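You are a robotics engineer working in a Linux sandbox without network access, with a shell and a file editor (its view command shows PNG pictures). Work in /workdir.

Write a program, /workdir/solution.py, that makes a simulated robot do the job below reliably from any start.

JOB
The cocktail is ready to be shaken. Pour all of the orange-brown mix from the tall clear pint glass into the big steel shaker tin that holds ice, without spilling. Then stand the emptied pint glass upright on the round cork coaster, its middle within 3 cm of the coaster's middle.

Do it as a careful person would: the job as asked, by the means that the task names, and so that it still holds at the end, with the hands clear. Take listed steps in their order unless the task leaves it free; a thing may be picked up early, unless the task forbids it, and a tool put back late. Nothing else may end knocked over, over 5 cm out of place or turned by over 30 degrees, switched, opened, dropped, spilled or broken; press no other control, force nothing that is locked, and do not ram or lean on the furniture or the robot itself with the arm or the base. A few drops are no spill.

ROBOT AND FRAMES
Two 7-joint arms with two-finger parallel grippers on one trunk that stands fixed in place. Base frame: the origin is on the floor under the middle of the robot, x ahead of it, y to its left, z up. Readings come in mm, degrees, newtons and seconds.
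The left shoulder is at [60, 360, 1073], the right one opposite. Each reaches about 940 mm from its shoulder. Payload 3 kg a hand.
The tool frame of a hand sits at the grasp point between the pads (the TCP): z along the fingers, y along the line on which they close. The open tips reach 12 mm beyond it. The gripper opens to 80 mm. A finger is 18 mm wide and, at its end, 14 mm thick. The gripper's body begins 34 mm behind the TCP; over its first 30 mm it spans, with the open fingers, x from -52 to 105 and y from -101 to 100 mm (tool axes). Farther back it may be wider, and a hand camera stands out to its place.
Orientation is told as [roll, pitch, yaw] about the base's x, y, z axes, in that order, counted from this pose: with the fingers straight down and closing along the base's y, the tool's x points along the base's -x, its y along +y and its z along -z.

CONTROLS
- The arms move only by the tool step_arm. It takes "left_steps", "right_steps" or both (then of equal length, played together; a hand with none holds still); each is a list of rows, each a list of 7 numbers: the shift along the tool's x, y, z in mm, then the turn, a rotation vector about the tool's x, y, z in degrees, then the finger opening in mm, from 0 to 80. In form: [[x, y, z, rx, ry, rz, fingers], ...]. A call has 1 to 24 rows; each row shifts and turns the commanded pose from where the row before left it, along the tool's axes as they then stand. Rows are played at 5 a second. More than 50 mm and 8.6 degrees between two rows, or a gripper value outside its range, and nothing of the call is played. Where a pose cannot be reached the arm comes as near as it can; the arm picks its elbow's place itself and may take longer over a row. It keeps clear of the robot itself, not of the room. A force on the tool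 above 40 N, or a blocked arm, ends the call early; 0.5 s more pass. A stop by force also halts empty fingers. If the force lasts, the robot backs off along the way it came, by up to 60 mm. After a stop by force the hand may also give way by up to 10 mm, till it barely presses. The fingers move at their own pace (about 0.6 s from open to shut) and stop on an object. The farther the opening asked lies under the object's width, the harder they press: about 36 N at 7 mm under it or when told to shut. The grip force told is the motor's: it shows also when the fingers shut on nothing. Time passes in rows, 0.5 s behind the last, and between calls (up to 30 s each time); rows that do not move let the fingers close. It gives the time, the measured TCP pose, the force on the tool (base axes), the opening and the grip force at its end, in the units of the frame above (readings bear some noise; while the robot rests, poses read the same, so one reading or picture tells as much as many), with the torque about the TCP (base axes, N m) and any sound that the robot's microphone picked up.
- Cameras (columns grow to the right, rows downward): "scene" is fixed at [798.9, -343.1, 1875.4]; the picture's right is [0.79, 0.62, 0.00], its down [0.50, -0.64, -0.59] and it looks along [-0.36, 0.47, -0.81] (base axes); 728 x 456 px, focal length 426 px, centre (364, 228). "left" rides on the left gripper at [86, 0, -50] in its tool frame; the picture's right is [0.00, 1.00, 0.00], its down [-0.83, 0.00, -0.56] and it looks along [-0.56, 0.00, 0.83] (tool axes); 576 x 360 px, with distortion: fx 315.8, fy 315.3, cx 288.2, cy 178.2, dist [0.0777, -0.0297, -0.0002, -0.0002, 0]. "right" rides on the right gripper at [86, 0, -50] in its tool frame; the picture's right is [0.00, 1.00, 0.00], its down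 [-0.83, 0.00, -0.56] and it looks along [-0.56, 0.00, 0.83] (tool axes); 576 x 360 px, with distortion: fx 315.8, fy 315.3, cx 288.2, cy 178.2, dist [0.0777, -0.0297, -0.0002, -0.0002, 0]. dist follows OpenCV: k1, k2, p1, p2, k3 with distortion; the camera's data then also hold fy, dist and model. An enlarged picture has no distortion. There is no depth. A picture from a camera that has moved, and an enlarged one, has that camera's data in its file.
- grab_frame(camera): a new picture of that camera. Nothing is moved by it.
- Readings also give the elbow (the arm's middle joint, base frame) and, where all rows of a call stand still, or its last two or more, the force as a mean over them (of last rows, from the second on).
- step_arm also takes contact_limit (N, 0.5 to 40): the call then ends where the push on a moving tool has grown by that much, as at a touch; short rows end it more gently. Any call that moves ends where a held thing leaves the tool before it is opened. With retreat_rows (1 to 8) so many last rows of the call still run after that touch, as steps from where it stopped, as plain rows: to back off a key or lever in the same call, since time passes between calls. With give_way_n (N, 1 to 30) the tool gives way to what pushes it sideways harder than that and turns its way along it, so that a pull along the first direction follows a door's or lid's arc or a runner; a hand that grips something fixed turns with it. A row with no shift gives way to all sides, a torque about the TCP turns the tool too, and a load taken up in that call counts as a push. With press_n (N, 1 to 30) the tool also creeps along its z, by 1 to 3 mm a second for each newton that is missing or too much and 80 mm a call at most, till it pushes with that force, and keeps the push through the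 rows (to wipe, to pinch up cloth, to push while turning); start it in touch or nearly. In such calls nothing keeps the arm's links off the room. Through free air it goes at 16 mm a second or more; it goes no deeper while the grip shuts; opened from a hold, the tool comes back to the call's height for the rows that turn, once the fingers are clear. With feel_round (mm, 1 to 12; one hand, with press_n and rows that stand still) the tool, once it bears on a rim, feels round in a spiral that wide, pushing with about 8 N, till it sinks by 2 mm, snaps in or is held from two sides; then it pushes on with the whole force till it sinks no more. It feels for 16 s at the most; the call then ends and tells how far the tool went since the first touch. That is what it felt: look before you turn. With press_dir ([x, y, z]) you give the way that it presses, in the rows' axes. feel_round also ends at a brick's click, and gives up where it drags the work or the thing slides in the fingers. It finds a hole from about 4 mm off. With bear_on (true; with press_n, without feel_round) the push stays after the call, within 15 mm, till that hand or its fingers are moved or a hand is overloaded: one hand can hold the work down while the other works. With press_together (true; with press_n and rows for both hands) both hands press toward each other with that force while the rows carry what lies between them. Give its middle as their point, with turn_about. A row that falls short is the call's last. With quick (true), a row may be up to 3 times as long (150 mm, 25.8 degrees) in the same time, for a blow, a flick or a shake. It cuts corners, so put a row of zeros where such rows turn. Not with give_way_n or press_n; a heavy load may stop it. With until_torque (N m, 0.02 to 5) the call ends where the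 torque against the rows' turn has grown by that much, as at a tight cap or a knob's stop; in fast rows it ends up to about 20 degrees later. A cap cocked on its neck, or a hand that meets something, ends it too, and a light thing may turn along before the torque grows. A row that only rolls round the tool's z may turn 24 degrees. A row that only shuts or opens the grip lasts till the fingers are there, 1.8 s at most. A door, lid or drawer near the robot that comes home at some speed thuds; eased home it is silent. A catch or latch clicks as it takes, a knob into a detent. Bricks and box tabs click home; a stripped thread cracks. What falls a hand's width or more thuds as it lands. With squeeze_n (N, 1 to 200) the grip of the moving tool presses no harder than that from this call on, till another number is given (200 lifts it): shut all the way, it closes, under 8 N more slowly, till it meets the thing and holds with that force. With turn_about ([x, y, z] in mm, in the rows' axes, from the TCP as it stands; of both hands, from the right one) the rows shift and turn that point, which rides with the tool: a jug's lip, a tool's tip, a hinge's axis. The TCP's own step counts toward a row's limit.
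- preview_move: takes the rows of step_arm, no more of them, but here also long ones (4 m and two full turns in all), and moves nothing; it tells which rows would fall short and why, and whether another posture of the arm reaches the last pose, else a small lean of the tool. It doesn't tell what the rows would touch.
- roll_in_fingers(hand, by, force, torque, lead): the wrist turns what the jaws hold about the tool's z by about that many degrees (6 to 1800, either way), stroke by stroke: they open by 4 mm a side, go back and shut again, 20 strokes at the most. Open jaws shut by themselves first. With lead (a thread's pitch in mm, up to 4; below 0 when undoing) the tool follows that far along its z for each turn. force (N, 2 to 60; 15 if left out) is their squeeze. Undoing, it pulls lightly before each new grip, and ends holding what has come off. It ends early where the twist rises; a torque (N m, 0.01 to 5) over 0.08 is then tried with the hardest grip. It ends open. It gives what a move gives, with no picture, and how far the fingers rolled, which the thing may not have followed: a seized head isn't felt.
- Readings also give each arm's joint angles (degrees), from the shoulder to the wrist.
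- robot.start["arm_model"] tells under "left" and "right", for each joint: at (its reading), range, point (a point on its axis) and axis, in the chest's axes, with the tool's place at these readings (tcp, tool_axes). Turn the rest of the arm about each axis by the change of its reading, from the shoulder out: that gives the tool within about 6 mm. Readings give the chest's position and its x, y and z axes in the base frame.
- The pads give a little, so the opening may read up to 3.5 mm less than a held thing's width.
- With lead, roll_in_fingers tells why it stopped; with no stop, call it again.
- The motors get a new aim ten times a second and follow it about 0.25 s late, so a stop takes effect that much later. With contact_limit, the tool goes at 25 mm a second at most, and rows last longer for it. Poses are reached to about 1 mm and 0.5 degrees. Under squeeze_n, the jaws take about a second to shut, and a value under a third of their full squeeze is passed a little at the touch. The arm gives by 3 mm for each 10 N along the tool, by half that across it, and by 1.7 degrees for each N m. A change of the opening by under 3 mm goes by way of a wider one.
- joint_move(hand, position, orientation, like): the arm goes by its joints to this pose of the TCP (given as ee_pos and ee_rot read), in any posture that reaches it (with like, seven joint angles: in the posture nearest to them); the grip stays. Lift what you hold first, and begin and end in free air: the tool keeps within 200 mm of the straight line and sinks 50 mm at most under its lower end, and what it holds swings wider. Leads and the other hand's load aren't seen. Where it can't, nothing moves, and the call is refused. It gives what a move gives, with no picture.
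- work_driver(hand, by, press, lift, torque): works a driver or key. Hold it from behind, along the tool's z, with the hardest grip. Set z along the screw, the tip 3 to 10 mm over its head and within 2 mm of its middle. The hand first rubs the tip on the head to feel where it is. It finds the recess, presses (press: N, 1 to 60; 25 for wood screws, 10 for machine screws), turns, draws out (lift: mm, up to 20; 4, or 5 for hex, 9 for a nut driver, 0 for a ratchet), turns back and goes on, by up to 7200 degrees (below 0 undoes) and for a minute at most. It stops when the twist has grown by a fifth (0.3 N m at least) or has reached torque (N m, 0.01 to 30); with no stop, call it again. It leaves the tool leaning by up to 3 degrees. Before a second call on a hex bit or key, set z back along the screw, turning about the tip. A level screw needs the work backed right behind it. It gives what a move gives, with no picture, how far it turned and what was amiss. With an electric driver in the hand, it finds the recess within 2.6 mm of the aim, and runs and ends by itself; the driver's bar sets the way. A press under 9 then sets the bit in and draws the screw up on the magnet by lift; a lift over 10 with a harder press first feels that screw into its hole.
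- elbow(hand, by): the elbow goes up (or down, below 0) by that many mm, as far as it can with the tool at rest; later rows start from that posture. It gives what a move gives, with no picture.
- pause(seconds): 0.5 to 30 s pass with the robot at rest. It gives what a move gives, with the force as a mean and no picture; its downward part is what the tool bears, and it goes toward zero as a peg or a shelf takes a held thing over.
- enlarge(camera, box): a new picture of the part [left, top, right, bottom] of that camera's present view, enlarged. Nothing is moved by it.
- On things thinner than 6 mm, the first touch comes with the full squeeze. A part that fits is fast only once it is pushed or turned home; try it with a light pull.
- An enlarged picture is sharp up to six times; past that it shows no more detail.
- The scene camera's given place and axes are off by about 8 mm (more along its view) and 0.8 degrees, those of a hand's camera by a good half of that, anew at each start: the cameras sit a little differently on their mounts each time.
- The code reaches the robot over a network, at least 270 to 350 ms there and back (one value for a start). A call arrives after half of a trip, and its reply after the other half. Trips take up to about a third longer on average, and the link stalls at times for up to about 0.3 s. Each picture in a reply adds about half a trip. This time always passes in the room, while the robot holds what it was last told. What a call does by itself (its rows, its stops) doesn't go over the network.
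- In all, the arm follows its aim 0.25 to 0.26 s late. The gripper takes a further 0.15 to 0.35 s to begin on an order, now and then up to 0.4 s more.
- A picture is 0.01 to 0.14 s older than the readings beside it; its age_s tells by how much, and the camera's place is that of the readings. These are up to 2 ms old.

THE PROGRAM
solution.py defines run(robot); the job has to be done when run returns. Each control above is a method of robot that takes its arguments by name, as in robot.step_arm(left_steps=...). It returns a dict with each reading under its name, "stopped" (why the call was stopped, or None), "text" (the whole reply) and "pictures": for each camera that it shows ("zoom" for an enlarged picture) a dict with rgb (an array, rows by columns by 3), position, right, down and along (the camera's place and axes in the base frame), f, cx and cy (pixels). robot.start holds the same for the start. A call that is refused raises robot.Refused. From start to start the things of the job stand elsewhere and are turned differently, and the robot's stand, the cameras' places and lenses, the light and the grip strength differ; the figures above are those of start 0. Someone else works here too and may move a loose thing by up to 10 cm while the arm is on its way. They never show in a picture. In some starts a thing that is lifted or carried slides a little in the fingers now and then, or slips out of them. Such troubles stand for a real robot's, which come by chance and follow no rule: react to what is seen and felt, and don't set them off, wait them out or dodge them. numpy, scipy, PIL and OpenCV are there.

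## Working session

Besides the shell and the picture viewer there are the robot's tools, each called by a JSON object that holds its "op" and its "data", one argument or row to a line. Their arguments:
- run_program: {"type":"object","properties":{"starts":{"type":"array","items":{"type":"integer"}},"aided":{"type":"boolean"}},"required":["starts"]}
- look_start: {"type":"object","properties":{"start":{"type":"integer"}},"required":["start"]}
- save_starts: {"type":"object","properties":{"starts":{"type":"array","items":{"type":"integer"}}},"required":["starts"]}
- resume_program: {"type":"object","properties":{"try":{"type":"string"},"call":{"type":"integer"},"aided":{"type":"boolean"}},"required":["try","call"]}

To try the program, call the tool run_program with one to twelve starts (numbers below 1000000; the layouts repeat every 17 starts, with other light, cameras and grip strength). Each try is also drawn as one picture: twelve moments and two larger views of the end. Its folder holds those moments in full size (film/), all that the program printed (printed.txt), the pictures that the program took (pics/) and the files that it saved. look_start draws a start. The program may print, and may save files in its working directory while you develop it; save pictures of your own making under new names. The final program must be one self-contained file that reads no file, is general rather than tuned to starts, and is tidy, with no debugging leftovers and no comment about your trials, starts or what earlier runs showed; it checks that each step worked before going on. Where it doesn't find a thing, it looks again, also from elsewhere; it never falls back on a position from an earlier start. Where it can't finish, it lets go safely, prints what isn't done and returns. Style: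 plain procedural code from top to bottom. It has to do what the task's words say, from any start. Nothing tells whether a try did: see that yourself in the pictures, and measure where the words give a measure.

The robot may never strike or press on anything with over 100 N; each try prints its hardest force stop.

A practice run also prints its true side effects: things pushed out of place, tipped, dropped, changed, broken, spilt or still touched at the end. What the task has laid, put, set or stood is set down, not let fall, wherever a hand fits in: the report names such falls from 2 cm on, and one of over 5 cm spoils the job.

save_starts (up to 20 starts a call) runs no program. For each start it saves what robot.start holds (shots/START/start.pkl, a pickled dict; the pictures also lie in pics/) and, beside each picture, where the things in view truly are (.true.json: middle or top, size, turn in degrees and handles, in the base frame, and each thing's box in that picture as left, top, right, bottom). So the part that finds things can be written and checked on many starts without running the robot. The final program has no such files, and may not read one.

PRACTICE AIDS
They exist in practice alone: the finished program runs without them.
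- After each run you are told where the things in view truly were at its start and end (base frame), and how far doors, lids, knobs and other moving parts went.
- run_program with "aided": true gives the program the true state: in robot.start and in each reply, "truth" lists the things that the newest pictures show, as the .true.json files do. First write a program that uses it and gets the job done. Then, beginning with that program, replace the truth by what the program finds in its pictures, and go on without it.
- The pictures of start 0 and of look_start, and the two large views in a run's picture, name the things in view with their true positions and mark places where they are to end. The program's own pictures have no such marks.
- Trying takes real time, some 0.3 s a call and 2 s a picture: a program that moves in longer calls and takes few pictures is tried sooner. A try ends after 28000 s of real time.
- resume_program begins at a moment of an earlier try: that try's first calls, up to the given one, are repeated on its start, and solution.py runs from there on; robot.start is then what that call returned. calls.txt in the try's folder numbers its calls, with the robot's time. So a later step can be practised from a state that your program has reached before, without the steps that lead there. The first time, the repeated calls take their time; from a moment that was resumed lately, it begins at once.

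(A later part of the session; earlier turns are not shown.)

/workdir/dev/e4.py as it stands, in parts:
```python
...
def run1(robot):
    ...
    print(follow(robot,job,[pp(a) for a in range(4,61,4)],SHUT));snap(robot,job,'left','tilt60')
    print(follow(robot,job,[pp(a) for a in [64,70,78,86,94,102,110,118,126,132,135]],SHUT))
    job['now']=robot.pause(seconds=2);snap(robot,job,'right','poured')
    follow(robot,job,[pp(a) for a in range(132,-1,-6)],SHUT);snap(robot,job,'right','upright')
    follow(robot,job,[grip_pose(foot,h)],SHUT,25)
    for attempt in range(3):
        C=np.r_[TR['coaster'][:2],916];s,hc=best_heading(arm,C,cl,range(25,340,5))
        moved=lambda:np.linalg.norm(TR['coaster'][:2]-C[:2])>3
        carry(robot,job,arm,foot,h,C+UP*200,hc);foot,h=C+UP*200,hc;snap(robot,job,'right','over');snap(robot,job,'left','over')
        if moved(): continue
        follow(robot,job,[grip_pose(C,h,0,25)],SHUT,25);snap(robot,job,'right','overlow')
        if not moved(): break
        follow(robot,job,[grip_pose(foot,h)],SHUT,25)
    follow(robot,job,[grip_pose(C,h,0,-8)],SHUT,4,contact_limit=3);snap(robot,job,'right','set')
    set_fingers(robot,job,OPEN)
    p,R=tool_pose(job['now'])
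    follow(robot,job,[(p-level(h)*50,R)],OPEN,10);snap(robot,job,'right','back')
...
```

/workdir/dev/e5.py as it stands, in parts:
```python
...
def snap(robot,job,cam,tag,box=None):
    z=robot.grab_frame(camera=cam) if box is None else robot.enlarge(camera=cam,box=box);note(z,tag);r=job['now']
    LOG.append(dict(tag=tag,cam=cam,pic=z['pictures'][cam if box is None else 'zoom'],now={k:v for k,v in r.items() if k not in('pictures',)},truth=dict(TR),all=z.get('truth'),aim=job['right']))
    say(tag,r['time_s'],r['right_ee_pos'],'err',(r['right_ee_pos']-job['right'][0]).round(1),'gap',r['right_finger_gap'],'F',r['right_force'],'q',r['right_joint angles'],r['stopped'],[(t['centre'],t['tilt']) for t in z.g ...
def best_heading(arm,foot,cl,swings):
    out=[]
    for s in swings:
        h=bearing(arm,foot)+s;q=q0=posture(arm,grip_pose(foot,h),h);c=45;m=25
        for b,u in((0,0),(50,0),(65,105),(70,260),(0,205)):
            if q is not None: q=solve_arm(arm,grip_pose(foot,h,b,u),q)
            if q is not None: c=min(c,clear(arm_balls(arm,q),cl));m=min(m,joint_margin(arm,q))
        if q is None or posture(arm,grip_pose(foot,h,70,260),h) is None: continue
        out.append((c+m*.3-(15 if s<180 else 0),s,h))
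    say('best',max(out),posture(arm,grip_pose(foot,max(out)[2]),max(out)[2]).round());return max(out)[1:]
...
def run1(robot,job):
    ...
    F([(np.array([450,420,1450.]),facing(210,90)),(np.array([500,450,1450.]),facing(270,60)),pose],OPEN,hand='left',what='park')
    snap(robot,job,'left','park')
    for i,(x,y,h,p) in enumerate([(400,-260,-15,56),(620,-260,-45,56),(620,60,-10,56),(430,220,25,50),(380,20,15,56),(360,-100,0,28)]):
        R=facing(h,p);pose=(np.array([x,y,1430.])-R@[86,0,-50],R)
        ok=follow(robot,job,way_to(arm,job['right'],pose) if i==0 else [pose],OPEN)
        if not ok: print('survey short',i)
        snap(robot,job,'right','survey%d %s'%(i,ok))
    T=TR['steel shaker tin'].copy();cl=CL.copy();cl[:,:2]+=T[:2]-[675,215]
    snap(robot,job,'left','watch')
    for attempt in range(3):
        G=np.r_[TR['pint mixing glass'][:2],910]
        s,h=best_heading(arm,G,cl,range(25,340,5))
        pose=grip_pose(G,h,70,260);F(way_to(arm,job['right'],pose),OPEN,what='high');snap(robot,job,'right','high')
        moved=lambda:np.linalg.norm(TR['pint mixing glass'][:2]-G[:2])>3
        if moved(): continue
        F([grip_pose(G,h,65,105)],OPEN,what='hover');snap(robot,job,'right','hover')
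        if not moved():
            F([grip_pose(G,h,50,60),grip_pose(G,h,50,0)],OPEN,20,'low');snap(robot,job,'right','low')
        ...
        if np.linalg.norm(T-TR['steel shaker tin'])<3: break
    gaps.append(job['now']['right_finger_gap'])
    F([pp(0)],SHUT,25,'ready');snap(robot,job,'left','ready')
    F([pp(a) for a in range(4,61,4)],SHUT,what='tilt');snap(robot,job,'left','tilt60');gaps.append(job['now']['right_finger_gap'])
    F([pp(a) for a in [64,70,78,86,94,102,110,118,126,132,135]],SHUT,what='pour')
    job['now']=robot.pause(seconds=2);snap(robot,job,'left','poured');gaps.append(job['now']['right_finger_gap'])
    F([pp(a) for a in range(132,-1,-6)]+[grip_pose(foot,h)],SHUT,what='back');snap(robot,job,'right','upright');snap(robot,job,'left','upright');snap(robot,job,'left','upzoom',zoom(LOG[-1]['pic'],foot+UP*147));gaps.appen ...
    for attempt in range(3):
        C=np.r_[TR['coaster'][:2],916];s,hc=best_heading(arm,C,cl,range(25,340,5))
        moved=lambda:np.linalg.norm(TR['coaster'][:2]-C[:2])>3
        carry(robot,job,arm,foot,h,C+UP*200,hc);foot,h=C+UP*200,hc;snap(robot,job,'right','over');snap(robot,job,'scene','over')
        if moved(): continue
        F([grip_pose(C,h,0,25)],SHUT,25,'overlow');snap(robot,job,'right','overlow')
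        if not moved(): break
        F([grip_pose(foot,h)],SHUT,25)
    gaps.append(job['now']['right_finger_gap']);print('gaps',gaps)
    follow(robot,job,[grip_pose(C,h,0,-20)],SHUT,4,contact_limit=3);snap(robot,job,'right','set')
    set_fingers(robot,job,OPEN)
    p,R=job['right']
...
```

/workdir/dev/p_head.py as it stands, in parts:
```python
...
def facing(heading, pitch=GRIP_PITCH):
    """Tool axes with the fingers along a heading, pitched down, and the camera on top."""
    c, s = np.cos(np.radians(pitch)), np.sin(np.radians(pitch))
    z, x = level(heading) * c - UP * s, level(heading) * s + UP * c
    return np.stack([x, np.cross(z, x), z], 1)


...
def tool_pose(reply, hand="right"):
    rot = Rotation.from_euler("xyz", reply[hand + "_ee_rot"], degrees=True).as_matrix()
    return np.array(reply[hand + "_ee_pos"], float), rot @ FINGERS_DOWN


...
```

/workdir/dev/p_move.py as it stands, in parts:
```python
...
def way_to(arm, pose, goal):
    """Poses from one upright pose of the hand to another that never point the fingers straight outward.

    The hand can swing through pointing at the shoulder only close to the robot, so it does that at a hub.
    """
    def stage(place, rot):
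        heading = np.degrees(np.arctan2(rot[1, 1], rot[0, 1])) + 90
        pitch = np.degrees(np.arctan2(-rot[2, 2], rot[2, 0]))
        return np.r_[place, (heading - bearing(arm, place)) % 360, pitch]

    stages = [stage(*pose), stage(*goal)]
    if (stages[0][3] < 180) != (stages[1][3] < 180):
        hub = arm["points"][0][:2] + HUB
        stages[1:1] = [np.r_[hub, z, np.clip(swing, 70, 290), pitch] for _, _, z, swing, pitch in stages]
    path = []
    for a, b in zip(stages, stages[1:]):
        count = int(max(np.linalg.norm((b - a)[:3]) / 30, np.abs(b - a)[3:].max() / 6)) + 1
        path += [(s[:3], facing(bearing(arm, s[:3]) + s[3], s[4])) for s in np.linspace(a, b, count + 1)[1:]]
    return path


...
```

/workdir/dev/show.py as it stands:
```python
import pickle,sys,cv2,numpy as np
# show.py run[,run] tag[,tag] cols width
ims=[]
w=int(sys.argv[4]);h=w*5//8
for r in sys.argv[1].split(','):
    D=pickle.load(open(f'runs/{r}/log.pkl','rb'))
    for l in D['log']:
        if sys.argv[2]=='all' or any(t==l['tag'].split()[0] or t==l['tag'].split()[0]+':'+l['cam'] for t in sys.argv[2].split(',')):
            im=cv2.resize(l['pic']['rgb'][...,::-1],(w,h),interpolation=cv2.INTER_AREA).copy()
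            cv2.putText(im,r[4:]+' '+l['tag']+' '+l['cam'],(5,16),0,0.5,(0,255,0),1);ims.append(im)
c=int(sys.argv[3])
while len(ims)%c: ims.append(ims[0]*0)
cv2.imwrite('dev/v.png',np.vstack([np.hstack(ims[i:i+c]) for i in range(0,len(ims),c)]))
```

View /workdir/dev/v.png

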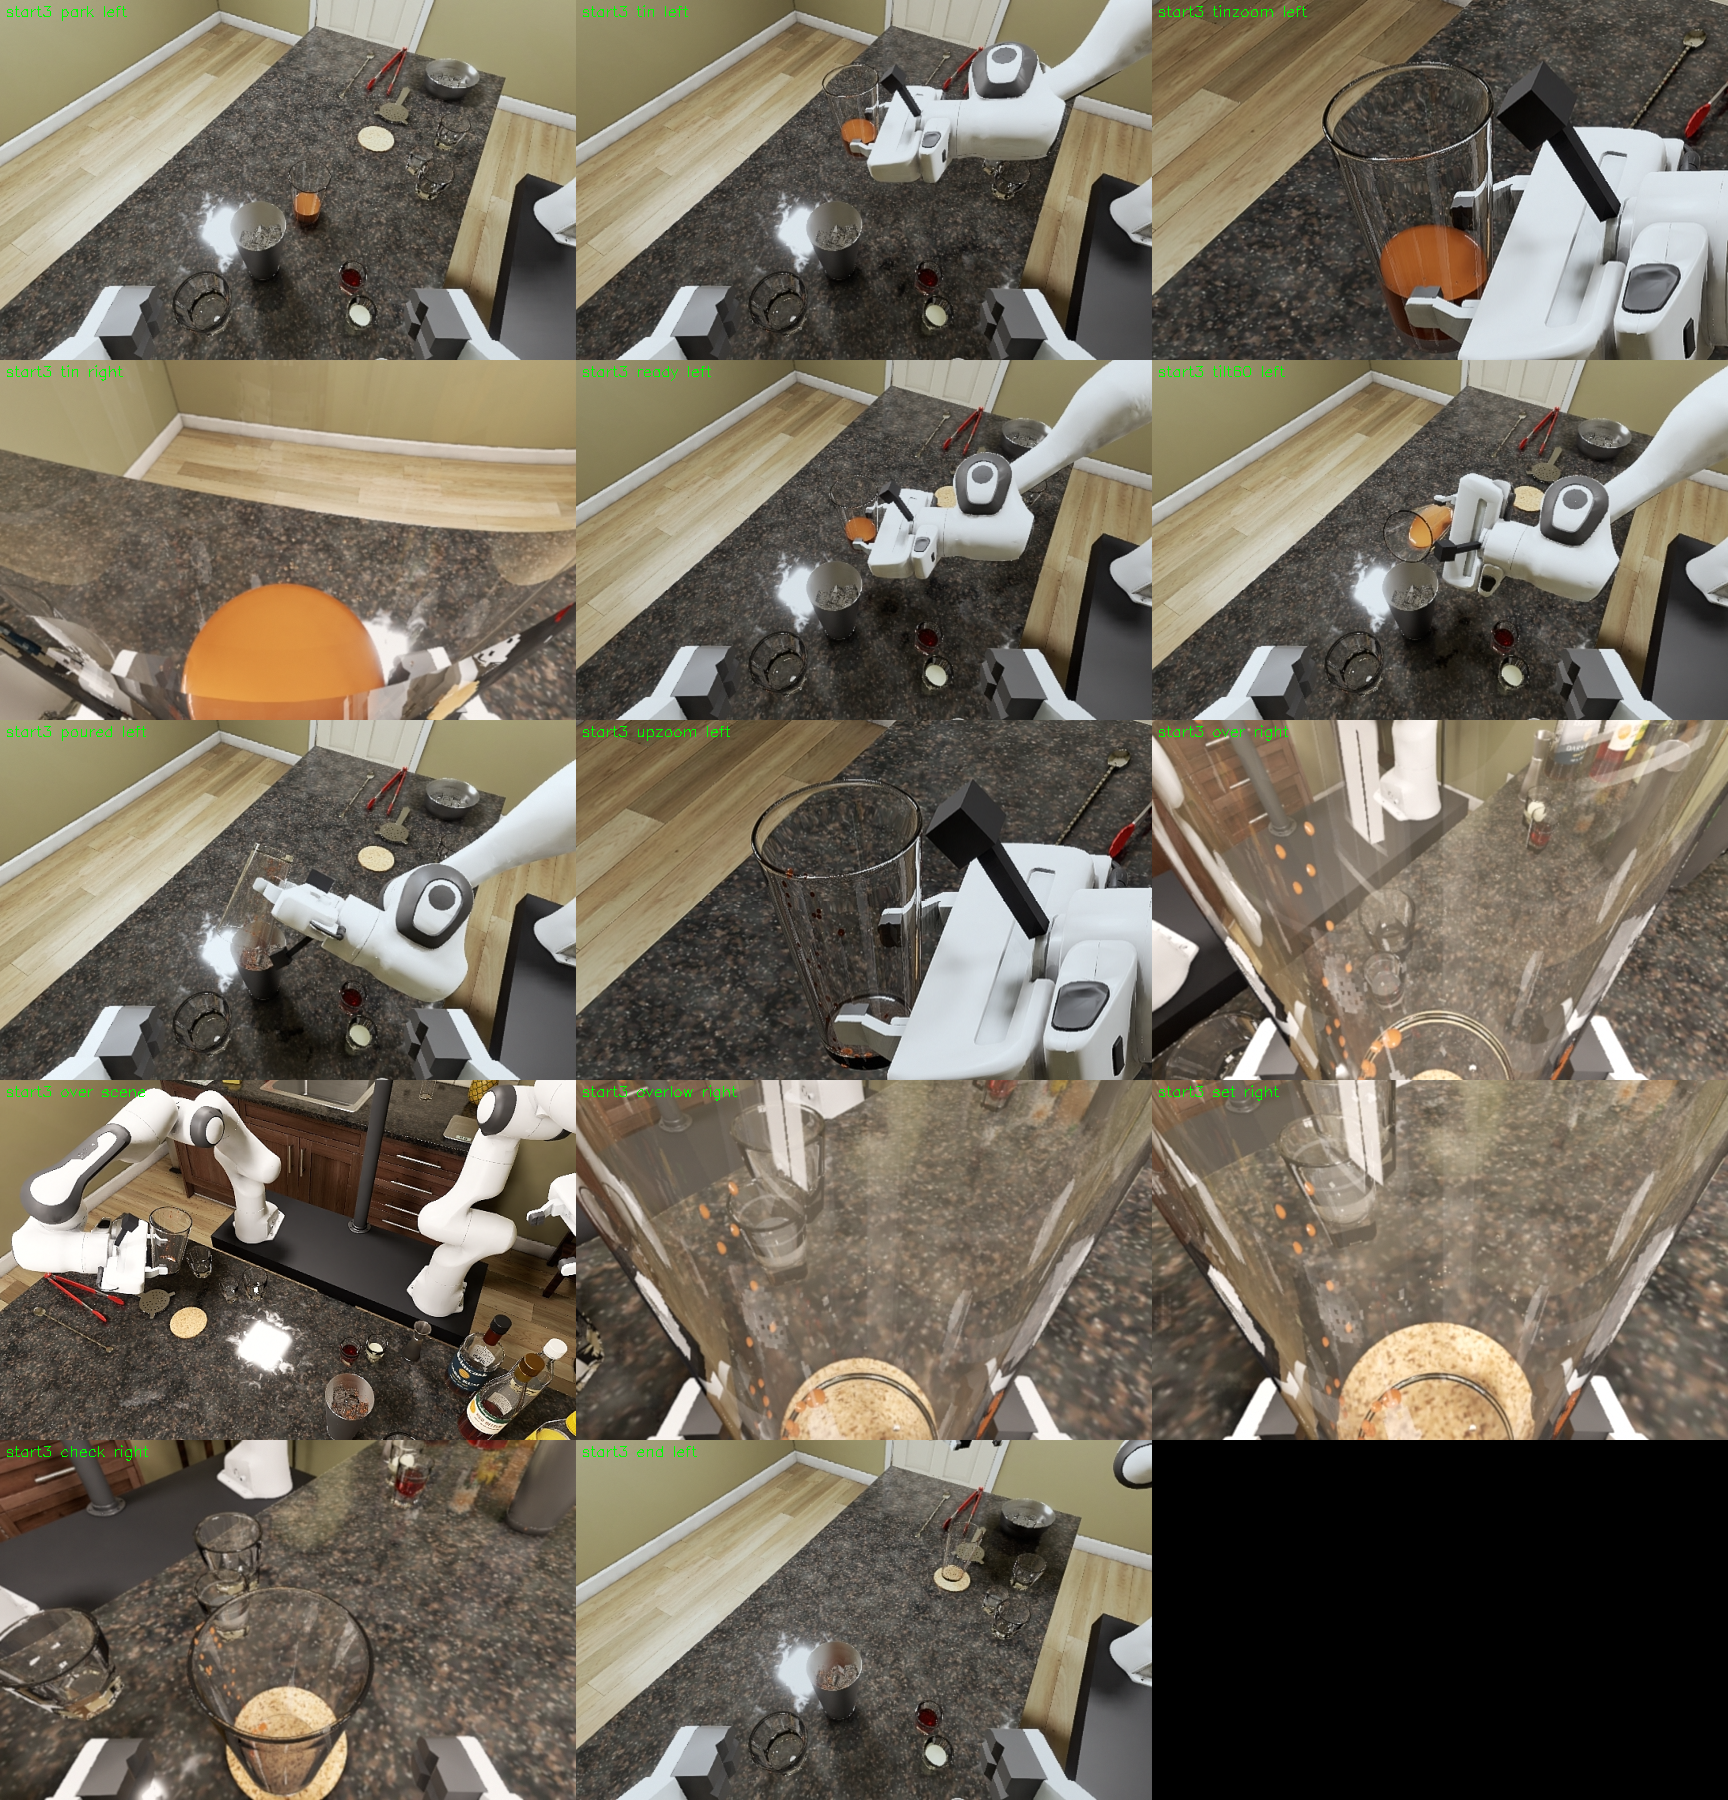

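```bash
cd /workdir; python3 - <<'E'
s=open('dev/p_move.py').read()
s=s.replace("/ 30, np.abs(b - a)[3:].max() / 6))","/ 40, np.abs(b - a)[3:].max() / 7.5))")
open('dev/p_move.py','w').write(s)
s=open('dev/e5.py').read()
s=s.replace("def best_heading(arm,foot,cl,swings):","def best_heading(arm,foot,cl,swings,pen=15):").replace("(15 if s<180 else 0)","(pen if s<180 else 0)").replace("s,hc=best_heading(arm,C,cl,range(25,340,5))","s,hc=best_heading(arm,C,cl,range(25,340,5),35)")
s=s.replace("    snap(robot,job,'left','watch')\n","").replace(";snap(robot,job,'scene','over')",";snap(robot,job,'left','over')")
open('dev/e5.py','w').write(s)
E
cat dev/p_head.py dev/p_arm.py dev/p_move.py dev/p_cam.py dev/e5.py > solution.py
```

```text
(no output)
```

{"op": "run_program", "data": {
  "starts": [4,5,6,8,9,11,12,13,15,16],
  "aided": true
}}

```text
start 4: the program ran to its end; ended at 97 s after 60 calls; force stops 0; side effects: none; picture: runs/011_start4/film.png
truly, at the start (base frame, mm): pint mixing glass middle [399.0, 75.0, 983.0], turned -43.0 degrees; steel shaker tin middle [625.0, 265.0, 999.0], turned 90.0 degrees; coaster middle [639.0, -24.0, 913.0], turned 137.0 degrees; bottle cap middle [380.0, 478.0, 1163.0], turned 68.0 degrees; bottle cap middle [480.0, 528.0, 1206.0], turned 60.0 degrees; bottle cap middle [365.0, 588.0, 1136.0], turned 75.0 degrees; syrup shot glass middle [431.0, -161.0, 943.0], turned 62.0 degrees; small rocks glass middle [384.0, -106.0, 949.0], turned 102.0 degrees; ice cube middle [617.0, 270.0, 1049.0], turned 173.0 degrees; ice cube middle [597.0, 265.0, 1034.0], turned -155.0 degrees; ice cube middle [607.0, 242.0, 1040.0], turned -134.0 degrees; ice cube middle [609.0, 291.0, 1034.0], turned 122.0 degrees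; tall dark rum bottle middle [380.0, 478.0, 1040.0], turned 68.0 degrees
truly, at the end (base frame, mm): pint mixing glass middle [640.0, -24.0, 989.0], turned -74.0 degrees; steel shaker tin middle [625.0, 265.0, 999.0], turned 90.0 degrees; coaster middle [639.0, -24.0, 913.0], turned 137.0 degrees; bottle cap middle [480.0, 528.0, 1206.0], turned 60.0 degrees; ice cube middle [607.0, 242.0, 1040.0], turned -133.0 degrees; bottle cap middle [380.0, 478.0, 1163.0], turned 68.0 degrees; bottle cap middle [365.0, 588.0, 1136.0], turned 75.0 degrees; small rocks glass middle [384.0, -106.0, 949.0], turned 102.0 degrees; red bitter shot glass middle [455.0, 211.0, 943.0], turned 82.0 degrees; syrup shot glass middle [431.0, -161.0, 943.0], turned 62.0 degrees; bottle cap middle [490.0, 650.0, 1116.0], turned 70.0 degrees; bottle cap middle [590.0, 565.0, 1061.0], turned 65.0 degrees; lime shot glass middle [415.0, 264.0, 943.0], turned 60.0 degrees; red bitter bottle middle [480.0, 528.0, 1061.0], turned 60.0 degrees
gaps [72.6, 75.6, 75.6, 75.1, 74.5, 74.2, 73.8, 73.8]

start 5: the program ran to its end; ended at 116 s after 63 calls; force stops 0; side effects: none; picture: runs/011_start5/film.png
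truly, at the start (base frame, mm): pint mixing glass middle [701.0, 15.0, 983.0], turned -95.0 degrees; steel shaker tin middle [725.0, 215.0, 999.0], turned 90.0 degrees; coaster middle [733.0, -125.0, 913.0], turned 156.0 degrees; bottle cap middle [480.0, 428.0, 1163.0], turned 68.0 degrees; small rocks glass middle [484.0, -156.0, 949.0], turned 102.0 degrees; bottle cap middle [580.0, 478.0, 1206.0], turned 60.0 degrees; syrup shot glass middle [531.0, -211.0, 943.0], turned 62.0 degrees
truly, at the end (base frame, mm): pint mixing glass middle [734.0, -127.0, 989.0], turned 88.0 degrees; steel shaker tin middle [725.0, 215.0, 999.0], turned 90.0 degrees; coaster middle [733.0, -125.0, 913.0], turned 156.0 degrees; bottle cap middle [580.0, 478.0, 1206.0], turned 60.0 degrees; bottle cap middle [480.0, 428.0, 1163.0], turned 68.0 degrees; ice cube middle [706.0, 192.0, 1040.0], turned -132.0 degrees; bottle cap middle [465.0, 538.0, 1136.0], turned 75.0 degrees; ice cube middle [731.0, 219.0, 1029.0], turned 44.0 degrees; bottle cap middle [590.0, 600.0, 1116.0], turned 70.0 degrees; syrup shot glass middle [531.0, -211.0, 943.0], turned 62.0 degrees; small rocks glass middle [484.0, -156.0, 949.0], turned 102.0 degrees; red bitter shot glass middle [555.0, 161.0, 943.0], turned 82.0 degrees; red bitter bottle middle [580.0, 478.0, 1061.0], turned 60.0 degrees; bottle cap middle [690.0, 515.0, 1061.0], turned 65.0 degrees; lime shot glass middle [516.0, 214.0, 943.0], turned 60.0 degrees; tall dark rum bottle middle [480.0, 428.0, 1040.0], turned 68.0 degrees
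gaps [72.6, 72.6, 72.6, 72.7, 72.7, 72.6, 72.6, 72.6]

start 6: the program ran to its end; ended at 102 s after 60 calls; force stops 0; side effects: none; picture: runs/011_start6/film.png
truly, at the start (base frame, mm): pint mixing glass middle [447.0, 50.0, 983.0], turned -173.0 degrees; steel shaker tin middle [675.0, 215.0, 999.0], turned 90.0 degrees; coaster middle [612.0, -123.0, 913.0], turned -18.0 degrees; bottle cap middle [430.0, 428.0, 1163.0], turned 68.0 degrees; bottle cap middle [530.0, 478.0, 1206.0], turned 60.0 degrees; bottle cap middle [415.0, 538.0, 1136.0], turned 75.0 degrees
truly, at the end (base frame, mm): pint mixing glass middle [612.0, -125.0, 989.0], turned 117.0 degrees; steel shaker tin middle [675.0, 215.0, 999.0], turned 90.0 degrees; coaster middle [613.0, -124.0, 913.0], turned -18.0 degrees; bottle cap middle [430.0, 428.0, 1163.0], turned 68.0 degrees; ice cube middle [657.0, 192.0, 1040.0], turned -133.0 degrees; small rocks glass middle [434.0, -156.0, 949.0], turned 102.0 degrees; syrup shot glass middle [481.0, -211.0, 943.0], turned 62.0 degrees; ice cube middle [647.0, 215.0, 1034.0], turned -155.0 degrees; ice cube middle [667.0, 220.0, 1049.0], turned 171.0 degrees; red bitter shot glass middle [505.0, 161.0, 943.0], turned 82.0 degrees; lime shot glass middle [466.0, 214.0, 943.0], turned 60.0 degrees; small rocks glass middle [438.0, -345.0, 949.0], turned 120.0 degrees
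gaps [72.7, 75.4, 75.2, 75.2, 74.6, 74.5, 74.5, 71.0]

start 8: the program ran to its end; ended at 110 s after 62 calls; force stops 0; side effects: none; picture: runs/011_start8/film.png
truly, at the start (base frame, mm): pint mixing glass middle [522.0, -34.0, 983.0], turned -101.0 degrees; steel shaker tin middle [675.0, 215.0, 999.0], turned 90.0 degrees; coaster middle [599.0, -193.0, 913.0], turned -117.0 degrees; bottle cap middle [430.0, 428.0, 1163.0], turned 68.0 degrees
truly, at the end (base frame, mm): pint mixing glass middle [600.0, -188.0, 989.0], turned 15.0 degrees; steel shaker tin middle [675.0, 215.0, 999.0], turned 90.0 degrees; coaster middle [599.0, -194.0, 913.0], turned -117.0 degrees; bottle cap middle [530.0, 478.0, 1206.0], turned 60.0 degrees; bottle cap middle [430.0, 428.0, 1163.0], turned 68.0 degrees; bottle cap middle [415.0, 538.0, 1136.0], turned 75.0 degrees; syrup shot glass middle [481.0, -211.0, 943.0], turned 62.0 degrees; small rocks glass middle [434.0, -156.0, 949.0], turned 102.0 degrees; ice cube middle [657.0, 192.0, 1040.0], turned -133.0 degrees; small rocks glass middle [438.0, -345.0, 949.0], turned 120.0 degrees; coil cocktail strainer middle [601.0, -437.0, 917.0], turned -89.0 degrees; red bitter shot glass middle [505.0, 161.0, 943.0], turned 82.0 degrees; red bitter bottle middle [530.0, 478.0, 1061.0], turned 60.0 degrees
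gaps [72.6, 72.6, 78.8, 77.2, 77.2, 77.2, 75.7, 74.9]

start 9: the program ran to its end; ended at 99 s after 60 calls; force stops 0; side effects: none; picture: runs/011_start9/film.png
truly, at the start (base frame, mm): pint mixing glass middle [437.0, 42.0, 983.0], turned 34.0 degrees; steel shaker tin middle [675.0, 215.0, 999.0], turned 90.0 degrees; coaster middle [595.0, 26.0, 913.0], turned 34.0 degrees; bottle cap middle [430.0, 428.0, 1163.0], turned 68.0 degrees; bottle cap middle [530.0, 478.0, 1206.0], turned 60.0 degrees; bottle cap middle [415.0, 538.0, 1136.0], turned 75.0 degrees
truly, at the end (base frame, mm): pint mixing glass middle [590.0, 27.0, 989.0], turned 29.0 degrees; steel shaker tin middle [675.0, 215.0, 999.0], turned 90.0 degrees; coaster middle [596.0, 26.0, 913.0], turned 34.0 degrees; bottle cap middle [530.0, 478.0, 1206.0], turned 60.0 degrees; ice cube middle [657.0, 192.0, 1040.0], turned -133.0 degrees; ice cube middle [647.0, 215.0, 1034.0], turned -155.0 degrees; ice cube middle [667.0, 219.0, 1049.0], turned 171.0 degrees; ice cube middle [659.0, 240.0, 1034.0], turned 118.0 degrees; red bitter shot glass middle [505.0, 161.0, 943.0], turned 82.0 degrees; small rocks glass middle [434.0, -156.0, 949.0], turned 102.0 degrees; lime shot glass middle [466.0, 214.0, 943.0], turned 60.0 degrees; syrup shot glass middle [481.0, -211.0, 943.0], turned 62.0 degrees; steel jigger middle [412.0, 297.0, 971.0], turned 90.0 degrees; red bitter bottle middle [530.0, 478.0, 1061.0], turned 60.0 degrees
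truly, parts that move: glass cabinet drawer slides from 0 (shut) to 475 (open) mm: 0 at the start, 0 to 0 on the way, 0 at the end
gaps [72.7, 72.7, 72.7, 72.7, 72.0, 71.8, 71.8, 71.8]

start 11: the program ran to its end; ended at 93 s after 60 calls; force stops 0; side effects: spilled 10 ml or g; something was spilt; picture: runs/011_start11/film.png
truly, at the start (base frame, mm): pint mixing glass middle [459.0, 52.0, 983.0], turned -13.0 degrees; steel shaker tin middle [725.0, 165.0, 999.0], turned 90.0 degrees; coaster middle [700.0, -144.0, 913.0], turned -119.0 degrees; bottle cap middle [480.0, 378.0, 1163.0], turned 68.0 degrees; small rocks glass middle [484.0, -206.0, 949.0], turned 102.0 degrees; syrup shot glass middle [531.0, -261.0, 943.0], turned 62.0 degrees
truly, at the end (base frame, mm): pint mixing glass middle [693.0, -136.0, 989.0], turned -56.0 degrees; steel shaker tin middle [725.0, 165.0, 999.0], turned 90.0 degrees; coaster middle [700.0, -145.0, 913.0], turned -119.0 degrees; bottle cap middle [580.0, 428.0, 1206.0], turned 60.0 degrees; bottle cap middle [480.0, 378.0, 1163.0], turned 68.0 degrees; ice cube middle [707.0, 142.0, 1040.0], turned -133.0 degrees; ice cube middle [717.0, 169.0, 1049.0], turned 171.0 degrees; small rocks glass middle [484.0, -206.0, 949.0], turned 102.0 degrees; syrup shot glass middle [531.0, -261.0, 943.0], turned 62.0 degrees; red bitter shot glass middle [555.0, 111.0, 943.0], turned 82.0 degrees; lime shot glass middle [516.0, 164.0, 943.0], turned 60.0 degrees; bottle cap middle [690.0, 465.0, 1061.0], turned 65.0 degrees; red bitter bottle middle [580.0, 428.0, 1061.0], turned 60.0 degrees
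gaps [72.3, 72.3, 79.6, 79.6, 79.6, 78.8, 77.0, 76.6]

start 12: the program ran to its end; ended at 118 s after 62 calls; force stops 0; side effects: none; picture: runs/011_start12/film.png
truly, at the start (base frame, mm): pint mixing glass middle [632.0, 38.0, 983.0], turned -144.0 degrees; steel shaker tin middle [675.0, 215.0, 999.0], turned 90.0 degrees; coaster middle [602.0, -216.0, 913.0], turned -47.0 degrees; bottle cap middle [430.0, 428.0, 1163.0], turned 68.0 degrees; syrup shot glass middle [481.0, -211.0, 943.0], turned 62.0 degrees
truly, at the end (base frame, mm): pint mixing glass middle [602.0, -204.0, 989.0], turned -13.0 degrees; steel shaker tin middle [675.0, 215.0, 999.0], turned 90.0 degrees; coaster middle [602.0, -216.0, 913.0], turned -47.0 degrees; bottle cap middle [530.0, 478.0, 1206.0], turned 60.0 degrees; syrup shot glass middle [481.0, -211.0, 943.0], turned 62.0 degrees; small rocks glass middle [434.0, -156.0, 949.0], turned 102.0 degrees; bottle cap middle [540.0, 600.0, 1116.0], turned 70.0 degrees; ice cube middle [657.0, 192.0, 1040.0], turned -133.0 degrees; small rocks glass middle [438.0, -345.0, 949.0], turned 120.0 degrees; coil cocktail strainer middle [601.0, -437.0, 917.0], turned -89.0 degrees; ice cube middle [667.0, 220.0, 1049.0], turned 171.0 degrees; ice cube middle [647.0, 215.0, 1034.0], turned -155.0 degrees; ice cube middle [689.0, 193.0, 1008.0], turned -48.0 degrees; red bitter bottle middle [530.0, 478.0, 1061.0], turned 60.0 degrees; red bitter shot glass middle [505.0, 161.0, 943.0], turned 82.0 degrees
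gaps [72.8, 72.8, 72.8, 72.8, 72.8, 72.8, 72.2, 72.7]

start 13: the program ran to its end; ended at 94 s after 60 calls; force stops 0; side effects: none; picture: runs/011_start13/film.png
truly, at the start (base frame, mm): pint mixing glass middle [433.0, 33.0, 983.0], turned -75.0 degrees; steel shaker tin middle [725.0, 265.0, 999.0], turned 90.0 degrees; coaster middle [606.0, 47.0, 913.0], turned 38.0 degrees; bottle cap middle [480.0, 478.0, 1163.0], turned 68.0 degrees; bottle cap middle [580.0, 528.0, 1206.0], turned 60.0 degrees; small rocks glass middle [484.0, -106.0, 949.0], turned 102.0 degrees
truly, at the end (base frame, mm): pint mixing glass middle [606.0, 48.0, 989.0], turned -85.0 degrees; steel shaker tin middle [725.0, 265.0, 999.0], turned 90.0 degrees; coaster middle [606.0, 47.0, 913.0], turned 37.0 degrees; ice cube middle [707.0, 242.0, 1040.0], turned -133.0 degrees; ice cube middle [717.0, 269.0, 1049.0], turned 171.0 degrees; red bitter shot glass middle [555.0, 211.0, 943.0], turned 82.0 degrees; small rocks glass middle [484.0, -106.0, 949.0], turned 102.0 degrees; ice cube middle [739.0, 243.0, 1008.0], turned -48.0 degrees; lime shot glass middle [516.0, 264.0, 943.0], turned 60.0 degrees; syrup shot glass middle [531.0, -161.0, 943.0], turned 62.0 degrees; steel jigger middle [462.0, 347.0, 971.0], turned 90.0 degrees
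truly, parts that move: glass cabinet drawer slides from 0 (shut) to 475 (open) mm: 0 at the start, 0 to 0 on the way, 0 at the end
gaps [72.6, 72.7, 72.7, 72.7, 72.7, 72.7, 72.7, 72.6]

start 15: the program ran to its end; ended at 101 s after 60 calls; force stops 0; side effects: none; picture: runs/011_start15/film.png
truly, at the start (base frame, mm): pint mixing glass middle [524.0, -33.0, 983.0], turned -88.0 degrees; steel shaker tin middle [725.0, 215.0, 999.0], turned 90.0 degrees; coaster middle [716.0, -143.0, 913.0], turned 33.0 degrees; small rocks glass middle [484.0, -156.0, 949.0], turned 102.0 degrees; bottle cap middle [480.0, 428.0, 1163.0], turned 68.0 degrees
truly, at the end (base frame, mm): pint mixing glass middle [717.0, -143.0, 989.0], turned -125.0 degrees; steel shaker tin middle [725.0, 215.0, 999.0], turned 90.0 degrees; coaster middle [716.0, -143.0, 913.0], turned 33.0 degrees; bottle cap middle [580.0, 478.0, 1206.0], turned 60.0 degrees; ice cube middle [707.0, 192.0, 1040.0], turned -133.0 degrees; ice cube middle [739.0, 193.0, 1008.0], turned -48.0 degrees; syrup shot glass middle [531.0, -211.0, 943.0], turned 62.0 degrees; small rocks glass middle [484.0, -156.0, 949.0], turned 102.0 degrees; bottle cap middle [590.0, 600.0, 1116.0], turned 70.0 degrees; red bitter shot glass middle [555.0, 161.0, 943.0], turned 82.0 degrees; red bitter bottle middle [580.0, 478.0, 1061.0], turned 60.0 degrees; bottle cap middle [690.0, 515.0, 1061.0], turned 65.0 degrees; tall dark rum bottle middle [480.0, 428.0, 1040.0], turned 68.0 degrees
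gaps [72.7, 72.7, 72.7, 72.7, 72.7, 72.6, 72.6, 72.6]

start 16: the program ran to its end; ended at 114 s after 62 calls; force stops 0; side effects: none; picture: runs/011_start16/film.png
truly, at the start (base frame, mm): pint mixing glass middle [528.0, 37.0, 983.0], turned -131.0 degrees; steel shaker tin middle [625.0, 215.0, 999.0], turned 90.0 degrees; coaster middle [609.0, -254.0, 913.0], turned -72.0 degrees; bottle cap middle [480.0, 478.0, 1206.0], turned 60.0 degrees; bottle cap middle [380.0, 428.0, 1163.0], turned 68.0 degrees; ice cube middle [617.0, 219.0, 1049.0], turned 173.0 degrees; ice cube middle [607.0, 192.0, 1040.0], turned -134.0 degrees; ice cube middle [597.0, 215.0, 1034.0], turned -155.0 degrees; ice cube middle [609.0, 240.0, 1034.0], turned 122.0 degrees; ice cube middle [631.0, 219.0, 1029.0], turned 40.0 degrees; bottle cap middle [365.0, 538.0, 1136.0], turned 75.0 degrees; ice cube middle [651.0, 218.0, 1019.0], turned 52.0 degrees; ice cube middle [625.0, 214.0, 1007.0], turned 43.0 degrees; ice cube middle [638.0, 239.0, 1009.0], turned 69.0 degrees; ice cube middle [639.0, 193.0, 1008.0], turned -48.0 degrees; red bitter bottle middle [480.0, 478.0, 1061.0], turned 60.0 degrees
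truly, at the end (base frame, mm): pint mixing glass middle [603.0, -244.0, 989.0], turned -5.0 degrees; steel shaker tin middle [625.0, 215.0, 999.0], turned 90.0 degrees; coaster middle [609.0, -254.0, 913.0], turned -73.0 degrees; bottle cap middle [480.0, 478.0, 1206.0], turned 60.0 degrees; bottle cap middle [380.0, 428.0, 1163.0], turned 68.0 degrees; syrup shot glass middle [431.0, -211.0, 943.0], turned 62.0 degrees; bottle cap middle [365.0, 538.0, 1136.0], turned 75.0 degrees; small rocks glass middle [384.0, -156.0, 949.0], turned 102.0 degrees; coil cocktail strainer middle [551.0, -437.0, 917.0], turned -89.0 degrees; bottle cap middle [590.0, 515.0, 1061.0], turned 65.0 degrees; small rocks glass middle [388.0, -345.0, 949.0], turned 120.0 degrees; ice cube middle [607.0, 192.0, 1040.0], turned -133.0 degrees; red bitter bottle middle [480.0, 478.0, 1061.0], turned 60.0 degrees; ice cube middle [639.0, 193.0, 1008.0], turned -48.0 degrees; ice cube middle [617.0, 220.0, 1049.0], turned 172.0 degrees; ice cube middle [597.0, 215.0, 1034.0], turned -155.0 degrees
gaps [72.8, 72.8, 72.8, 71.0, 70.9, 70.9, 68.9, 68.9]
```

```bash
cd /workdir; cat > dev/inhand.py <<'E'
for f in ('head',): exec(open(f'dev/p_{f}.py').read())
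import pickle,sys
np.set_printoptions(linewidth=200,suppress=True,precision=0)
for r in sys.argv[1:]:
    D=pickle.load(open(f'runs/{r}/log.pkl','rb'));print(r);last=None
    for l in D['log']:
        g=[t for t in l['all'] or [] if t['name'][0]=='p']
        if l['tag'] in('in','lifted','up','tin','ready','tilt60','poured','upright','over','overlow','set','back') and g and l['tag']!=last:
            last=l['tag'];p,R=tool_pose(l['now']);U=R@facing(0).T;d=U.T@(g[0]['centre']-p)
            print('  %-8s t%5.1f gap %.1f f %.0f'%(l['tag'],l['now']['time_s'],l['now']['right_finger_gap'],l['now']['right_gripper_force']),'mid(ahead,left,up)',d,'tilt',g[0]['tilt'],'z',g[0]['centre'][2],'Fz',l['now']['right_force'][2],'T',(U.T@l['now']['right_torque']*100), [x for x in l['now']['text'].split('\n') if 'sound' in x or 'hear' in x])
E
python3 dev/inhand.py 011_start4 011_start6 011_start8 011_start9 011_start11 011_start12 011_start16; python3 dev/show.py 011_start11 in,lifted,up,tinzoom,ready,tilt60,poured,upzoom,end 3 576
```

```text
011_start4
  in       t 40.4 gap 80.1 f 0 mid(ahead,left,up) [10.  0.  8.] tilt 0 z 983.0 Fz -0.3 T [-1. -2. -0.] []
  lifted   t 45.7 gap 75.6 f 35 mid(ahead,left,up) [10.  1. -7.] tilt 1 z 988.0 Fz -4.8 T [0. 4. 3.] []
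  up       t 49.6 gap 75.6 f 35 mid(ahead,left,up) [ 9.  1. -8.] tilt 1 z 1172.0 Fz -5.3 T [ 4.  3. -2.] []
  tin      t 52.8 gap 75.1 f 35 mid(ahead,left,up) [12. -0. -7.] tilt 1 z 1173.0 Fz -4.3 T [ 0.  8. -1.] []
  ready    t 56.5 gap 75.1 f 35 mid(ahead,left,up) [12. -1. -6.] tilt 1 z 1069.0 Fz -5.0 T [-1.  2. -1.] []
  tilt60   t 61.2 gap 74.5 f 35 mid(ahead,left,up) [12.  0. -6.] tilt 59 z 1118.0 Fz -5.1 T [10.  5.  5.] []
  poured   t 67.9 gap 74.2 f 35 mid(ahead,left,up) [13.  0. -3.] tilt 134 z 1194.0 Fz -3.3 T [1. 0. 6.] []
  upright  t 75.5 gap 73.8 f 35 mid(ahead,left,up) [13. -0. -2.] tilt 3 z 1178.0 Fz -4.3 T [2. 6. 1.] []
  over     t 81.0 gap 73.8 f 35 mid(ahead,left,up) [14. -0. -1.] tilt 3 z 1180.0 Fz -4.2 T [ 0.  5. -0.] []
  overlow  t 84.5 gap 73.8 f 35 mid(ahead,left,up) [13. -1. -1.] tilt 3 z 1004.0 Fz -3.8 T [-2.  2. -1.] []
  set      t 87.0 gap 73.8 f 35 mid(ahead,left,up) [13.  0. -1.] tilt 3 z 991.0 Fz -3.5 T [-5.  7. -3.] []
  back     t 91.2 gap 80.1 f 0 mid(ahead,left,up) [60.  0. -4.] tilt 0 z 989.0 Fz -0.7 T [ 1. -1. -2.] []
011_start6
  in       t 44.5 gap 80.3 f 0 mid(ahead,left,up) [11.  0.  8.] tilt 0 z 983.0 Fz -0.6 T [ 0.  2. -2.] []
  lifted   t 49.2 gap 75.4 f 22 mid(ahead,left,up) [11. -0. -7.] tilt 0 z 988.0 Fz -4.6 T [2. 4. 0.] []
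  up       t 52.5 gap 75.2 f 23 mid(ahead,left,up) [14. -0. -8.] tilt 1 z 1173.0 Fz -4.5 T [ 2.  7. -2.] []
  tin      t 55.7 gap 75.2 f 24 mid(ahead,left,up) [15.  0. -9.] tilt 3 z 1171.0 Fz -4.9 T [0. 6. 1.] []
  ready    t 59.6 gap 74.6 f 23 mid(ahead,left,up) [ 18.  -0. -14.] tilt 7 z 1062.0 Fz -4.7 T [ 3. 11. -2.] []
  tilt60   t 64.4 gap 74.6 f 23 mid(ahead,left,up) [ 17.   0. -14.] tilt 60 z 1113.0 Fz -4.2 T [13.  3.  3.] []
  poured   t 71.2 gap 74.5 f 23 mid(ahead,left,up) [ 18.  -0. -13.] tilt 134 z 1200.0 Fz -4.8 T [ 8. -5.  7.] []
  upright  t 79.0 gap 74.5 f 23 mid(ahead,left,up) [ 17.  -0. -13.] tilt 7 z 1167.0 Fz -3.5 T [ 2. 12.  2.] []
  over     t 86.0 gap 74.0 f 23 mid(ahead,left,up) [ 19.  -0. -13.] tilt 8 z 1167.0 Fz -4.4 T [3. 3. 1.] []
  overlow  t 90.3 gap 71.0 f 23 mid(ahead,left,up) [ 24.   1. -15.] tilt 10 z 993.0 Fz 3.0 T [ -5. -15.  -3.] []
  set      t 92.2 gap 71.0 f 23 mid(ahead,left,up) [ 23.   0. -14.] tilt 10 z 993.0 Fz -1.3 T [4. 6. 3.] []
  back     t 96.6 gap 80.0 f 0 mid(ahead,left,up) [ 61.  -0. -18.] tilt 0 z 989.0 Fz -0.8 T [ 3. -2.  0.] []
011_start8
  in       t 47.5 gap 79.9 f 0 mid(ahead,left,up) [10.  2.  8.] tilt 0 z 983.0 Fz -0.2 T [ 0. -1.  1.] []
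  lifted   t 51.4 gap 72.6 f 33 mid(ahead,left,up) [10. -0.  8.] tilt 0 z 1003.0 Fz -4.6 T [-1.  3.  1.] []
  up       t 54.6 gap 78.8 f 32 mid(ahead,left,up) [  9.  -1. -29.] tilt 3 z 1154.0 Fz -5.6 T [1. 5. 2.] []
  tin      t 64.8 gap 77.2 f 26 mid(ahead,left,up) [ 12.   0. -18.] tilt 4 z 1164.0 Fz -5.1 T [2. 4. 0.] []
  ready    t 68.3 gap 77.2 f 26 mid(ahead,left,up) [ 12.  -0. -18.] tilt 4 z 1058.0 Fz -4.0 T [ 0.  2. -3.] []
  tilt60   t 72.8 gap 77.2 f 26 mid(ahead,left,up) [ 11.  -0. -19.] tilt 59 z 1111.0 Fz -4.0 T [12.  2.  5.] []
  poured   t 79.4 gap 77.2 f 26 mid(ahead,left,up) [ 11.  -0. -19.] tilt 134 z 1203.0 Fz -3.2 T [ 5. -4.  5.] []
  upright  t 86.9 gap 75.7 f 30 mid(ahead,left,up) [ 12.   1. -11.] tilt 6 z 1171.0 Fz -2.7 T [-2.  9.  0.] []
  over     t 94.5 gap 75.6 f 28 mid(ahead,left,up) [ 12.   0. -10.] tilt 5 z 1172.0 Fz -4.7 T [-3.  4.  4.] []
  overlow  t 97.8 gap 74.9 f 26 mid(ahead,left,up) [12.  0. -7.] tilt 6 z 998.0 Fz -3.1 T [-2.  6.  0.] []
  set      t 99.9 gap 74.9 f 25 mid(ahead,left,up) [13.  0. -6.] tilt 6 z 992.0 Fz -3.4 T [3. 5. 1.] []
  back     t104.5 gap 80.2 f 0 mid(ahead,left,up) [ 54.   0. -10.] tilt 0 z 989.0 Fz 0.5 T [ 3.  0. -1.] []
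011_start9
  in       t 42.1 gap 79.7 f 0 mid(ahead,left,up) [10.  0.  7.] tilt 0 z 983.0 Fz 0.4 T [-1. -3.  5.] []
  lifted   t 46.3 gap 72.7 f 30 mid(ahead,left,up) [11. -0.  7.] tilt 0 z 1004.0 Fz -5.3 T [ 2.  5. -3.] []
  up       t 49.6 gap 72.7 f 30 mid(ahead,left,up) [10.  1.  7.] tilt 0 z 1188.0 Fz -4.7 T [-1.  2.  1.] []
  tin      t 52.7 gap 72.7 f 30 mid(ahead,left,up) [10.  0.  8.] tilt 0 z 1188.0 Fz -4.9 T [1. 4. 1.] []
  ready    t 56.6 gap 72.2 f 29 mid(ahead,left,up) [13.  0.  8.] tilt 7 z 1082.0 Fz -4.4 T [-1.  5.  2.] []
  tilt60   t 61.2 gap 72.0 f 27 mid(ahead,left,up) [14.  1. 10.] tilt 59 z 1125.0 Fz -4.0 T [3. 1. 4.] []
  poured   t 68.1 gap 71.8 f 27 mid(ahead,left,up) [15. -0. 10.] tilt 134 z 1184.0 Fz -3.8 T [ 2. -1.  3.] []
  upright  t 76.0 gap 71.8 f 27 mid(ahead,left,up) [15.  0. 10.] tilt 8 z 1189.0 Fz -3.2 T [3. 4. 0.] []
  over     t 81.4 gap 71.8 f 28 mid(ahead,left,up) [15.  0. 10.] tilt 8 z 1190.0 Fz -3.7 T [-3.  3. -0.] []
  overlow  t 85.0 gap 71.8 f 27 mid(ahead,left,up) [15. -0. 10.] tilt 8 z 1016.0 Fz -4.0 T [-2.  7. -1.] []
  set      t 88.2 gap 71.8 f 27 mid(ahead,left,up) [14. -0. 10.] tilt 8 z 993.0 Fz -2.8 T [ 5.  2. -0.] []
  back     t 93.0 gap 79.8 f 0 mid(ahead,left,up) [55.  2.  6.] tilt 0 z 989.0 Fz -0.2 T [ 2. -1.  1.] []
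011_start11
  in       t 39.8 gap 79.8 f 0 mid(ahead,left,up) [11. -1.  8.] tilt 0 z 983.0 Fz 0.0 T [-0. -0.  2.] []
  lifted   t 43.7 gap 72.3 f 37 mid(ahead,left,up) [11.  0.  8.] tilt 0 z 1003.0 Fz -4.8 T [-0.  5. -3.] []
  up       t 46.7 gap 79.6 f 37 mid(ahead,left,up) [ 10.  -1. -35.] tilt 9 z 1147.0 Fz -6.0 T [2. 3. 1.] []
  tin      t 50.4 gap 79.6 f 36 mid(ahead,left,up) [ 10.  -0. -35.] tilt 9 z 1144.0 Fz -4.7 T [ 4.  5. -3.] []
  ready    t 53.8 gap 79.6 f 37 mid(ahead,left,up) [ 10.  -0. -35.] tilt 9 z 1042.0 Fz -4.6 T [2. 2. 2.] []
  tilt60   t 58.2 gap 79.6 f 37 mid(ahead,left,up) [ 11.  -0. -35.] tilt 60 z 1105.0 Fz -5.3 T [24. -1.  0.] []
  poured   t 64.8 gap 78.8 f 34 mid(ahead,left,up) [ 11.   3. -30.] tilt 131 z 1210.0 Fz -3.4 T [11. -3.  3.] []
  upright  t 73.2 gap 77.0 f 34 mid(ahead,left,up) [ 12.   1. -20.] tilt 11 z 1161.0 Fz -4.2 T [-0.  5. -2.] []
  over     t 79.1 gap 77.0 f 34 mid(ahead,left,up) [ 12.   2. -19.] tilt 11 z 1160.0 Fz -4.5 T [-0.  9. -1.] []
  overlow  t 82.4 gap 76.6 f 34 mid(ahead,left,up) [ 12.   1. -19.] tilt 10 z 993.0 Fz 11.5 T [ -2. -22.   1.] []
  set      t 84.2 gap 76.5 f 32 mid(ahead,left,up) [ 12.   1. -18.] tilt 9 z 993.0 Fz -1.1 T [-0. -4. -2.] []
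  back     t 88.3 gap 80.1 f 0 mid(ahead,left,up) [ 50.   1. -24.] tilt 0 z 989.0 Fz 0.5 T [2. 1. 1.] []
011_start12
  in       t 51.1 gap 79.8 f 0 mid(ahead,left,up) [11. -0.  7.] tilt 0 z 983.0 Fz -0.2 T [-1.  1. -3.] []
  lifted   t 55.7 gap 72.8 f 22 mid(ahead,left,up) [11.  0.  7.] tilt 0 z 1002.0 Fz -5.1 T [-0.  9.  1.] []
  up       t 58.9 gap 72.8 f 22 mid(ahead,left,up) [13. -0.  7.] tilt 1 z 1188.0 Fz -4.1 T [ 1.  2. -1.] []
  tin      t 70.6 gap 72.8 f 22 mid(ahead,left,up) [13. -1.  7.] tilt 2 z 1188.0 Fz -4.7 T [1. 2. 1.] []
  ready    t 74.3 gap 72.8 f 22 mid(ahead,left,up) [13.  0.  6.] tilt 2 z 1083.0 Fz -4.6 T [-1.  5. -2.] []
  tilt60   t 79.0 gap 72.8 f 21 mid(ahead,left,up) [13.  1.  6.] tilt 60 z 1124.0 Fz -4.0 T [2. 2. 6.] []
  poured   t 85.7 gap 72.8 f 22 mid(ahead,left,up) [14.  0.  6.] tilt 134 z 1188.0 Fz -3.5 T [ 2. -0. -1.] []
  upright  t 93.4 gap 72.2 f 20 mid(ahead,left,up) [14.  0.  8.] tilt 5 z 1188.0 Fz -3.8 T [-2. 10. -2.] []
  over     t101.7 gap 72.2 f 20 mid(ahead,left,up) [14. -0.  9.] tilt 5 z 1190.0 Fz -3.7 T [ 5.  4. -3.] []
  overlow  t105.3 gap 72.7 f 22 mid(ahead,left,up) [14.  0.  5.] tilt 11 z 1011.0 Fz -3.4 T [ 1.  4. -0.] []
  set      t108.0 gap 72.7 f 22 mid(ahead,left,up) [13.  0.  6.] tilt 11 z 994.0 Fz -3.0 T [ 0.  3. -4.] []
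  back     t112.2 gap 80.2 f 0 mid(ahead,left,up) [46. -2. -1.] tilt 0 z 989.0 Fz 0.2 T [-1.  3. -1.] []
011_start16
  in       t 48.3 gap 80.0 f 0 mid(ahead,left,up) [10.  0.  6.] tilt 0 z 983.0 Fz 0.6 T [-3.  2.  0.] []
  lifted   t 52.3 gap 72.8 f 40 mid(ahead,left,up) [9. 0. 7.] tilt 0 z 1003.0 Fz -4.6 T [0. 9. 0.] []
  up       t 55.4 gap 72.8 f 41 mid(ahead,left,up) [10. -0.  7.] tilt 0 z 1187.0 Fz -4.7 T [3. 7. 5.] []
  tin      t 66.2 gap 71.0 f 35 mid(ahead,left,up) [13.  0. 14.] tilt 5 z 1194.0 Fz -4.8 T [-1.  4. -0.] []
  ready    t 69.8 gap 70.9 f 33 mid(ahead,left,up) [14. -0. 16.] tilt 8 z 1092.0 Fz -5.2 T [-1.  6. -1.] []
  tilt60   t 74.3 gap 70.9 f 34 mid(ahead,left,up) [14. -0. 16.] tilt 60 z 1130.0 Fz -5.2 T [2. 5. 5.] []
  poured   t 80.9 gap 70.9 f 33 mid(ahead,left,up) [14.  1. 16.] tilt 134 z 1180.0 Fz -4.1 T [-2. -3.  1.] []
  upright  t 88.8 gap 68.9 f 36 mid(ahead,left,up) [18. -0. 25.] tilt 13 z 1206.0 Fz -4.3 T [2. 4. 1.] []
  over     t 96.6 gap 68.9 f 36 mid(ahead,left,up) [17.  1. 25.] tilt 13 z 1206.0 Fz -5.0 T [1. 4. 0.] []
  overlow  t100.1 gap 68.9 f 36 mid(ahead,left,up) [17.  0. 25.] tilt 13 z 1031.0 Fz -3.1 T [-1.  5. -1.] []
  set      t103.8 gap 68.9 f 36 mid(ahead,left,up) [17.  0. 25.] tilt 13 z 994.0 Fz -2.6 T [ 2.  2. -3.] []
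  back     t108.2 gap 80.2 f 0 mid(ahead,left,up) [49. -4. 21.] tilt 0 z 989.0 Fz -0.8 T [-0. -2. -2.] []
```

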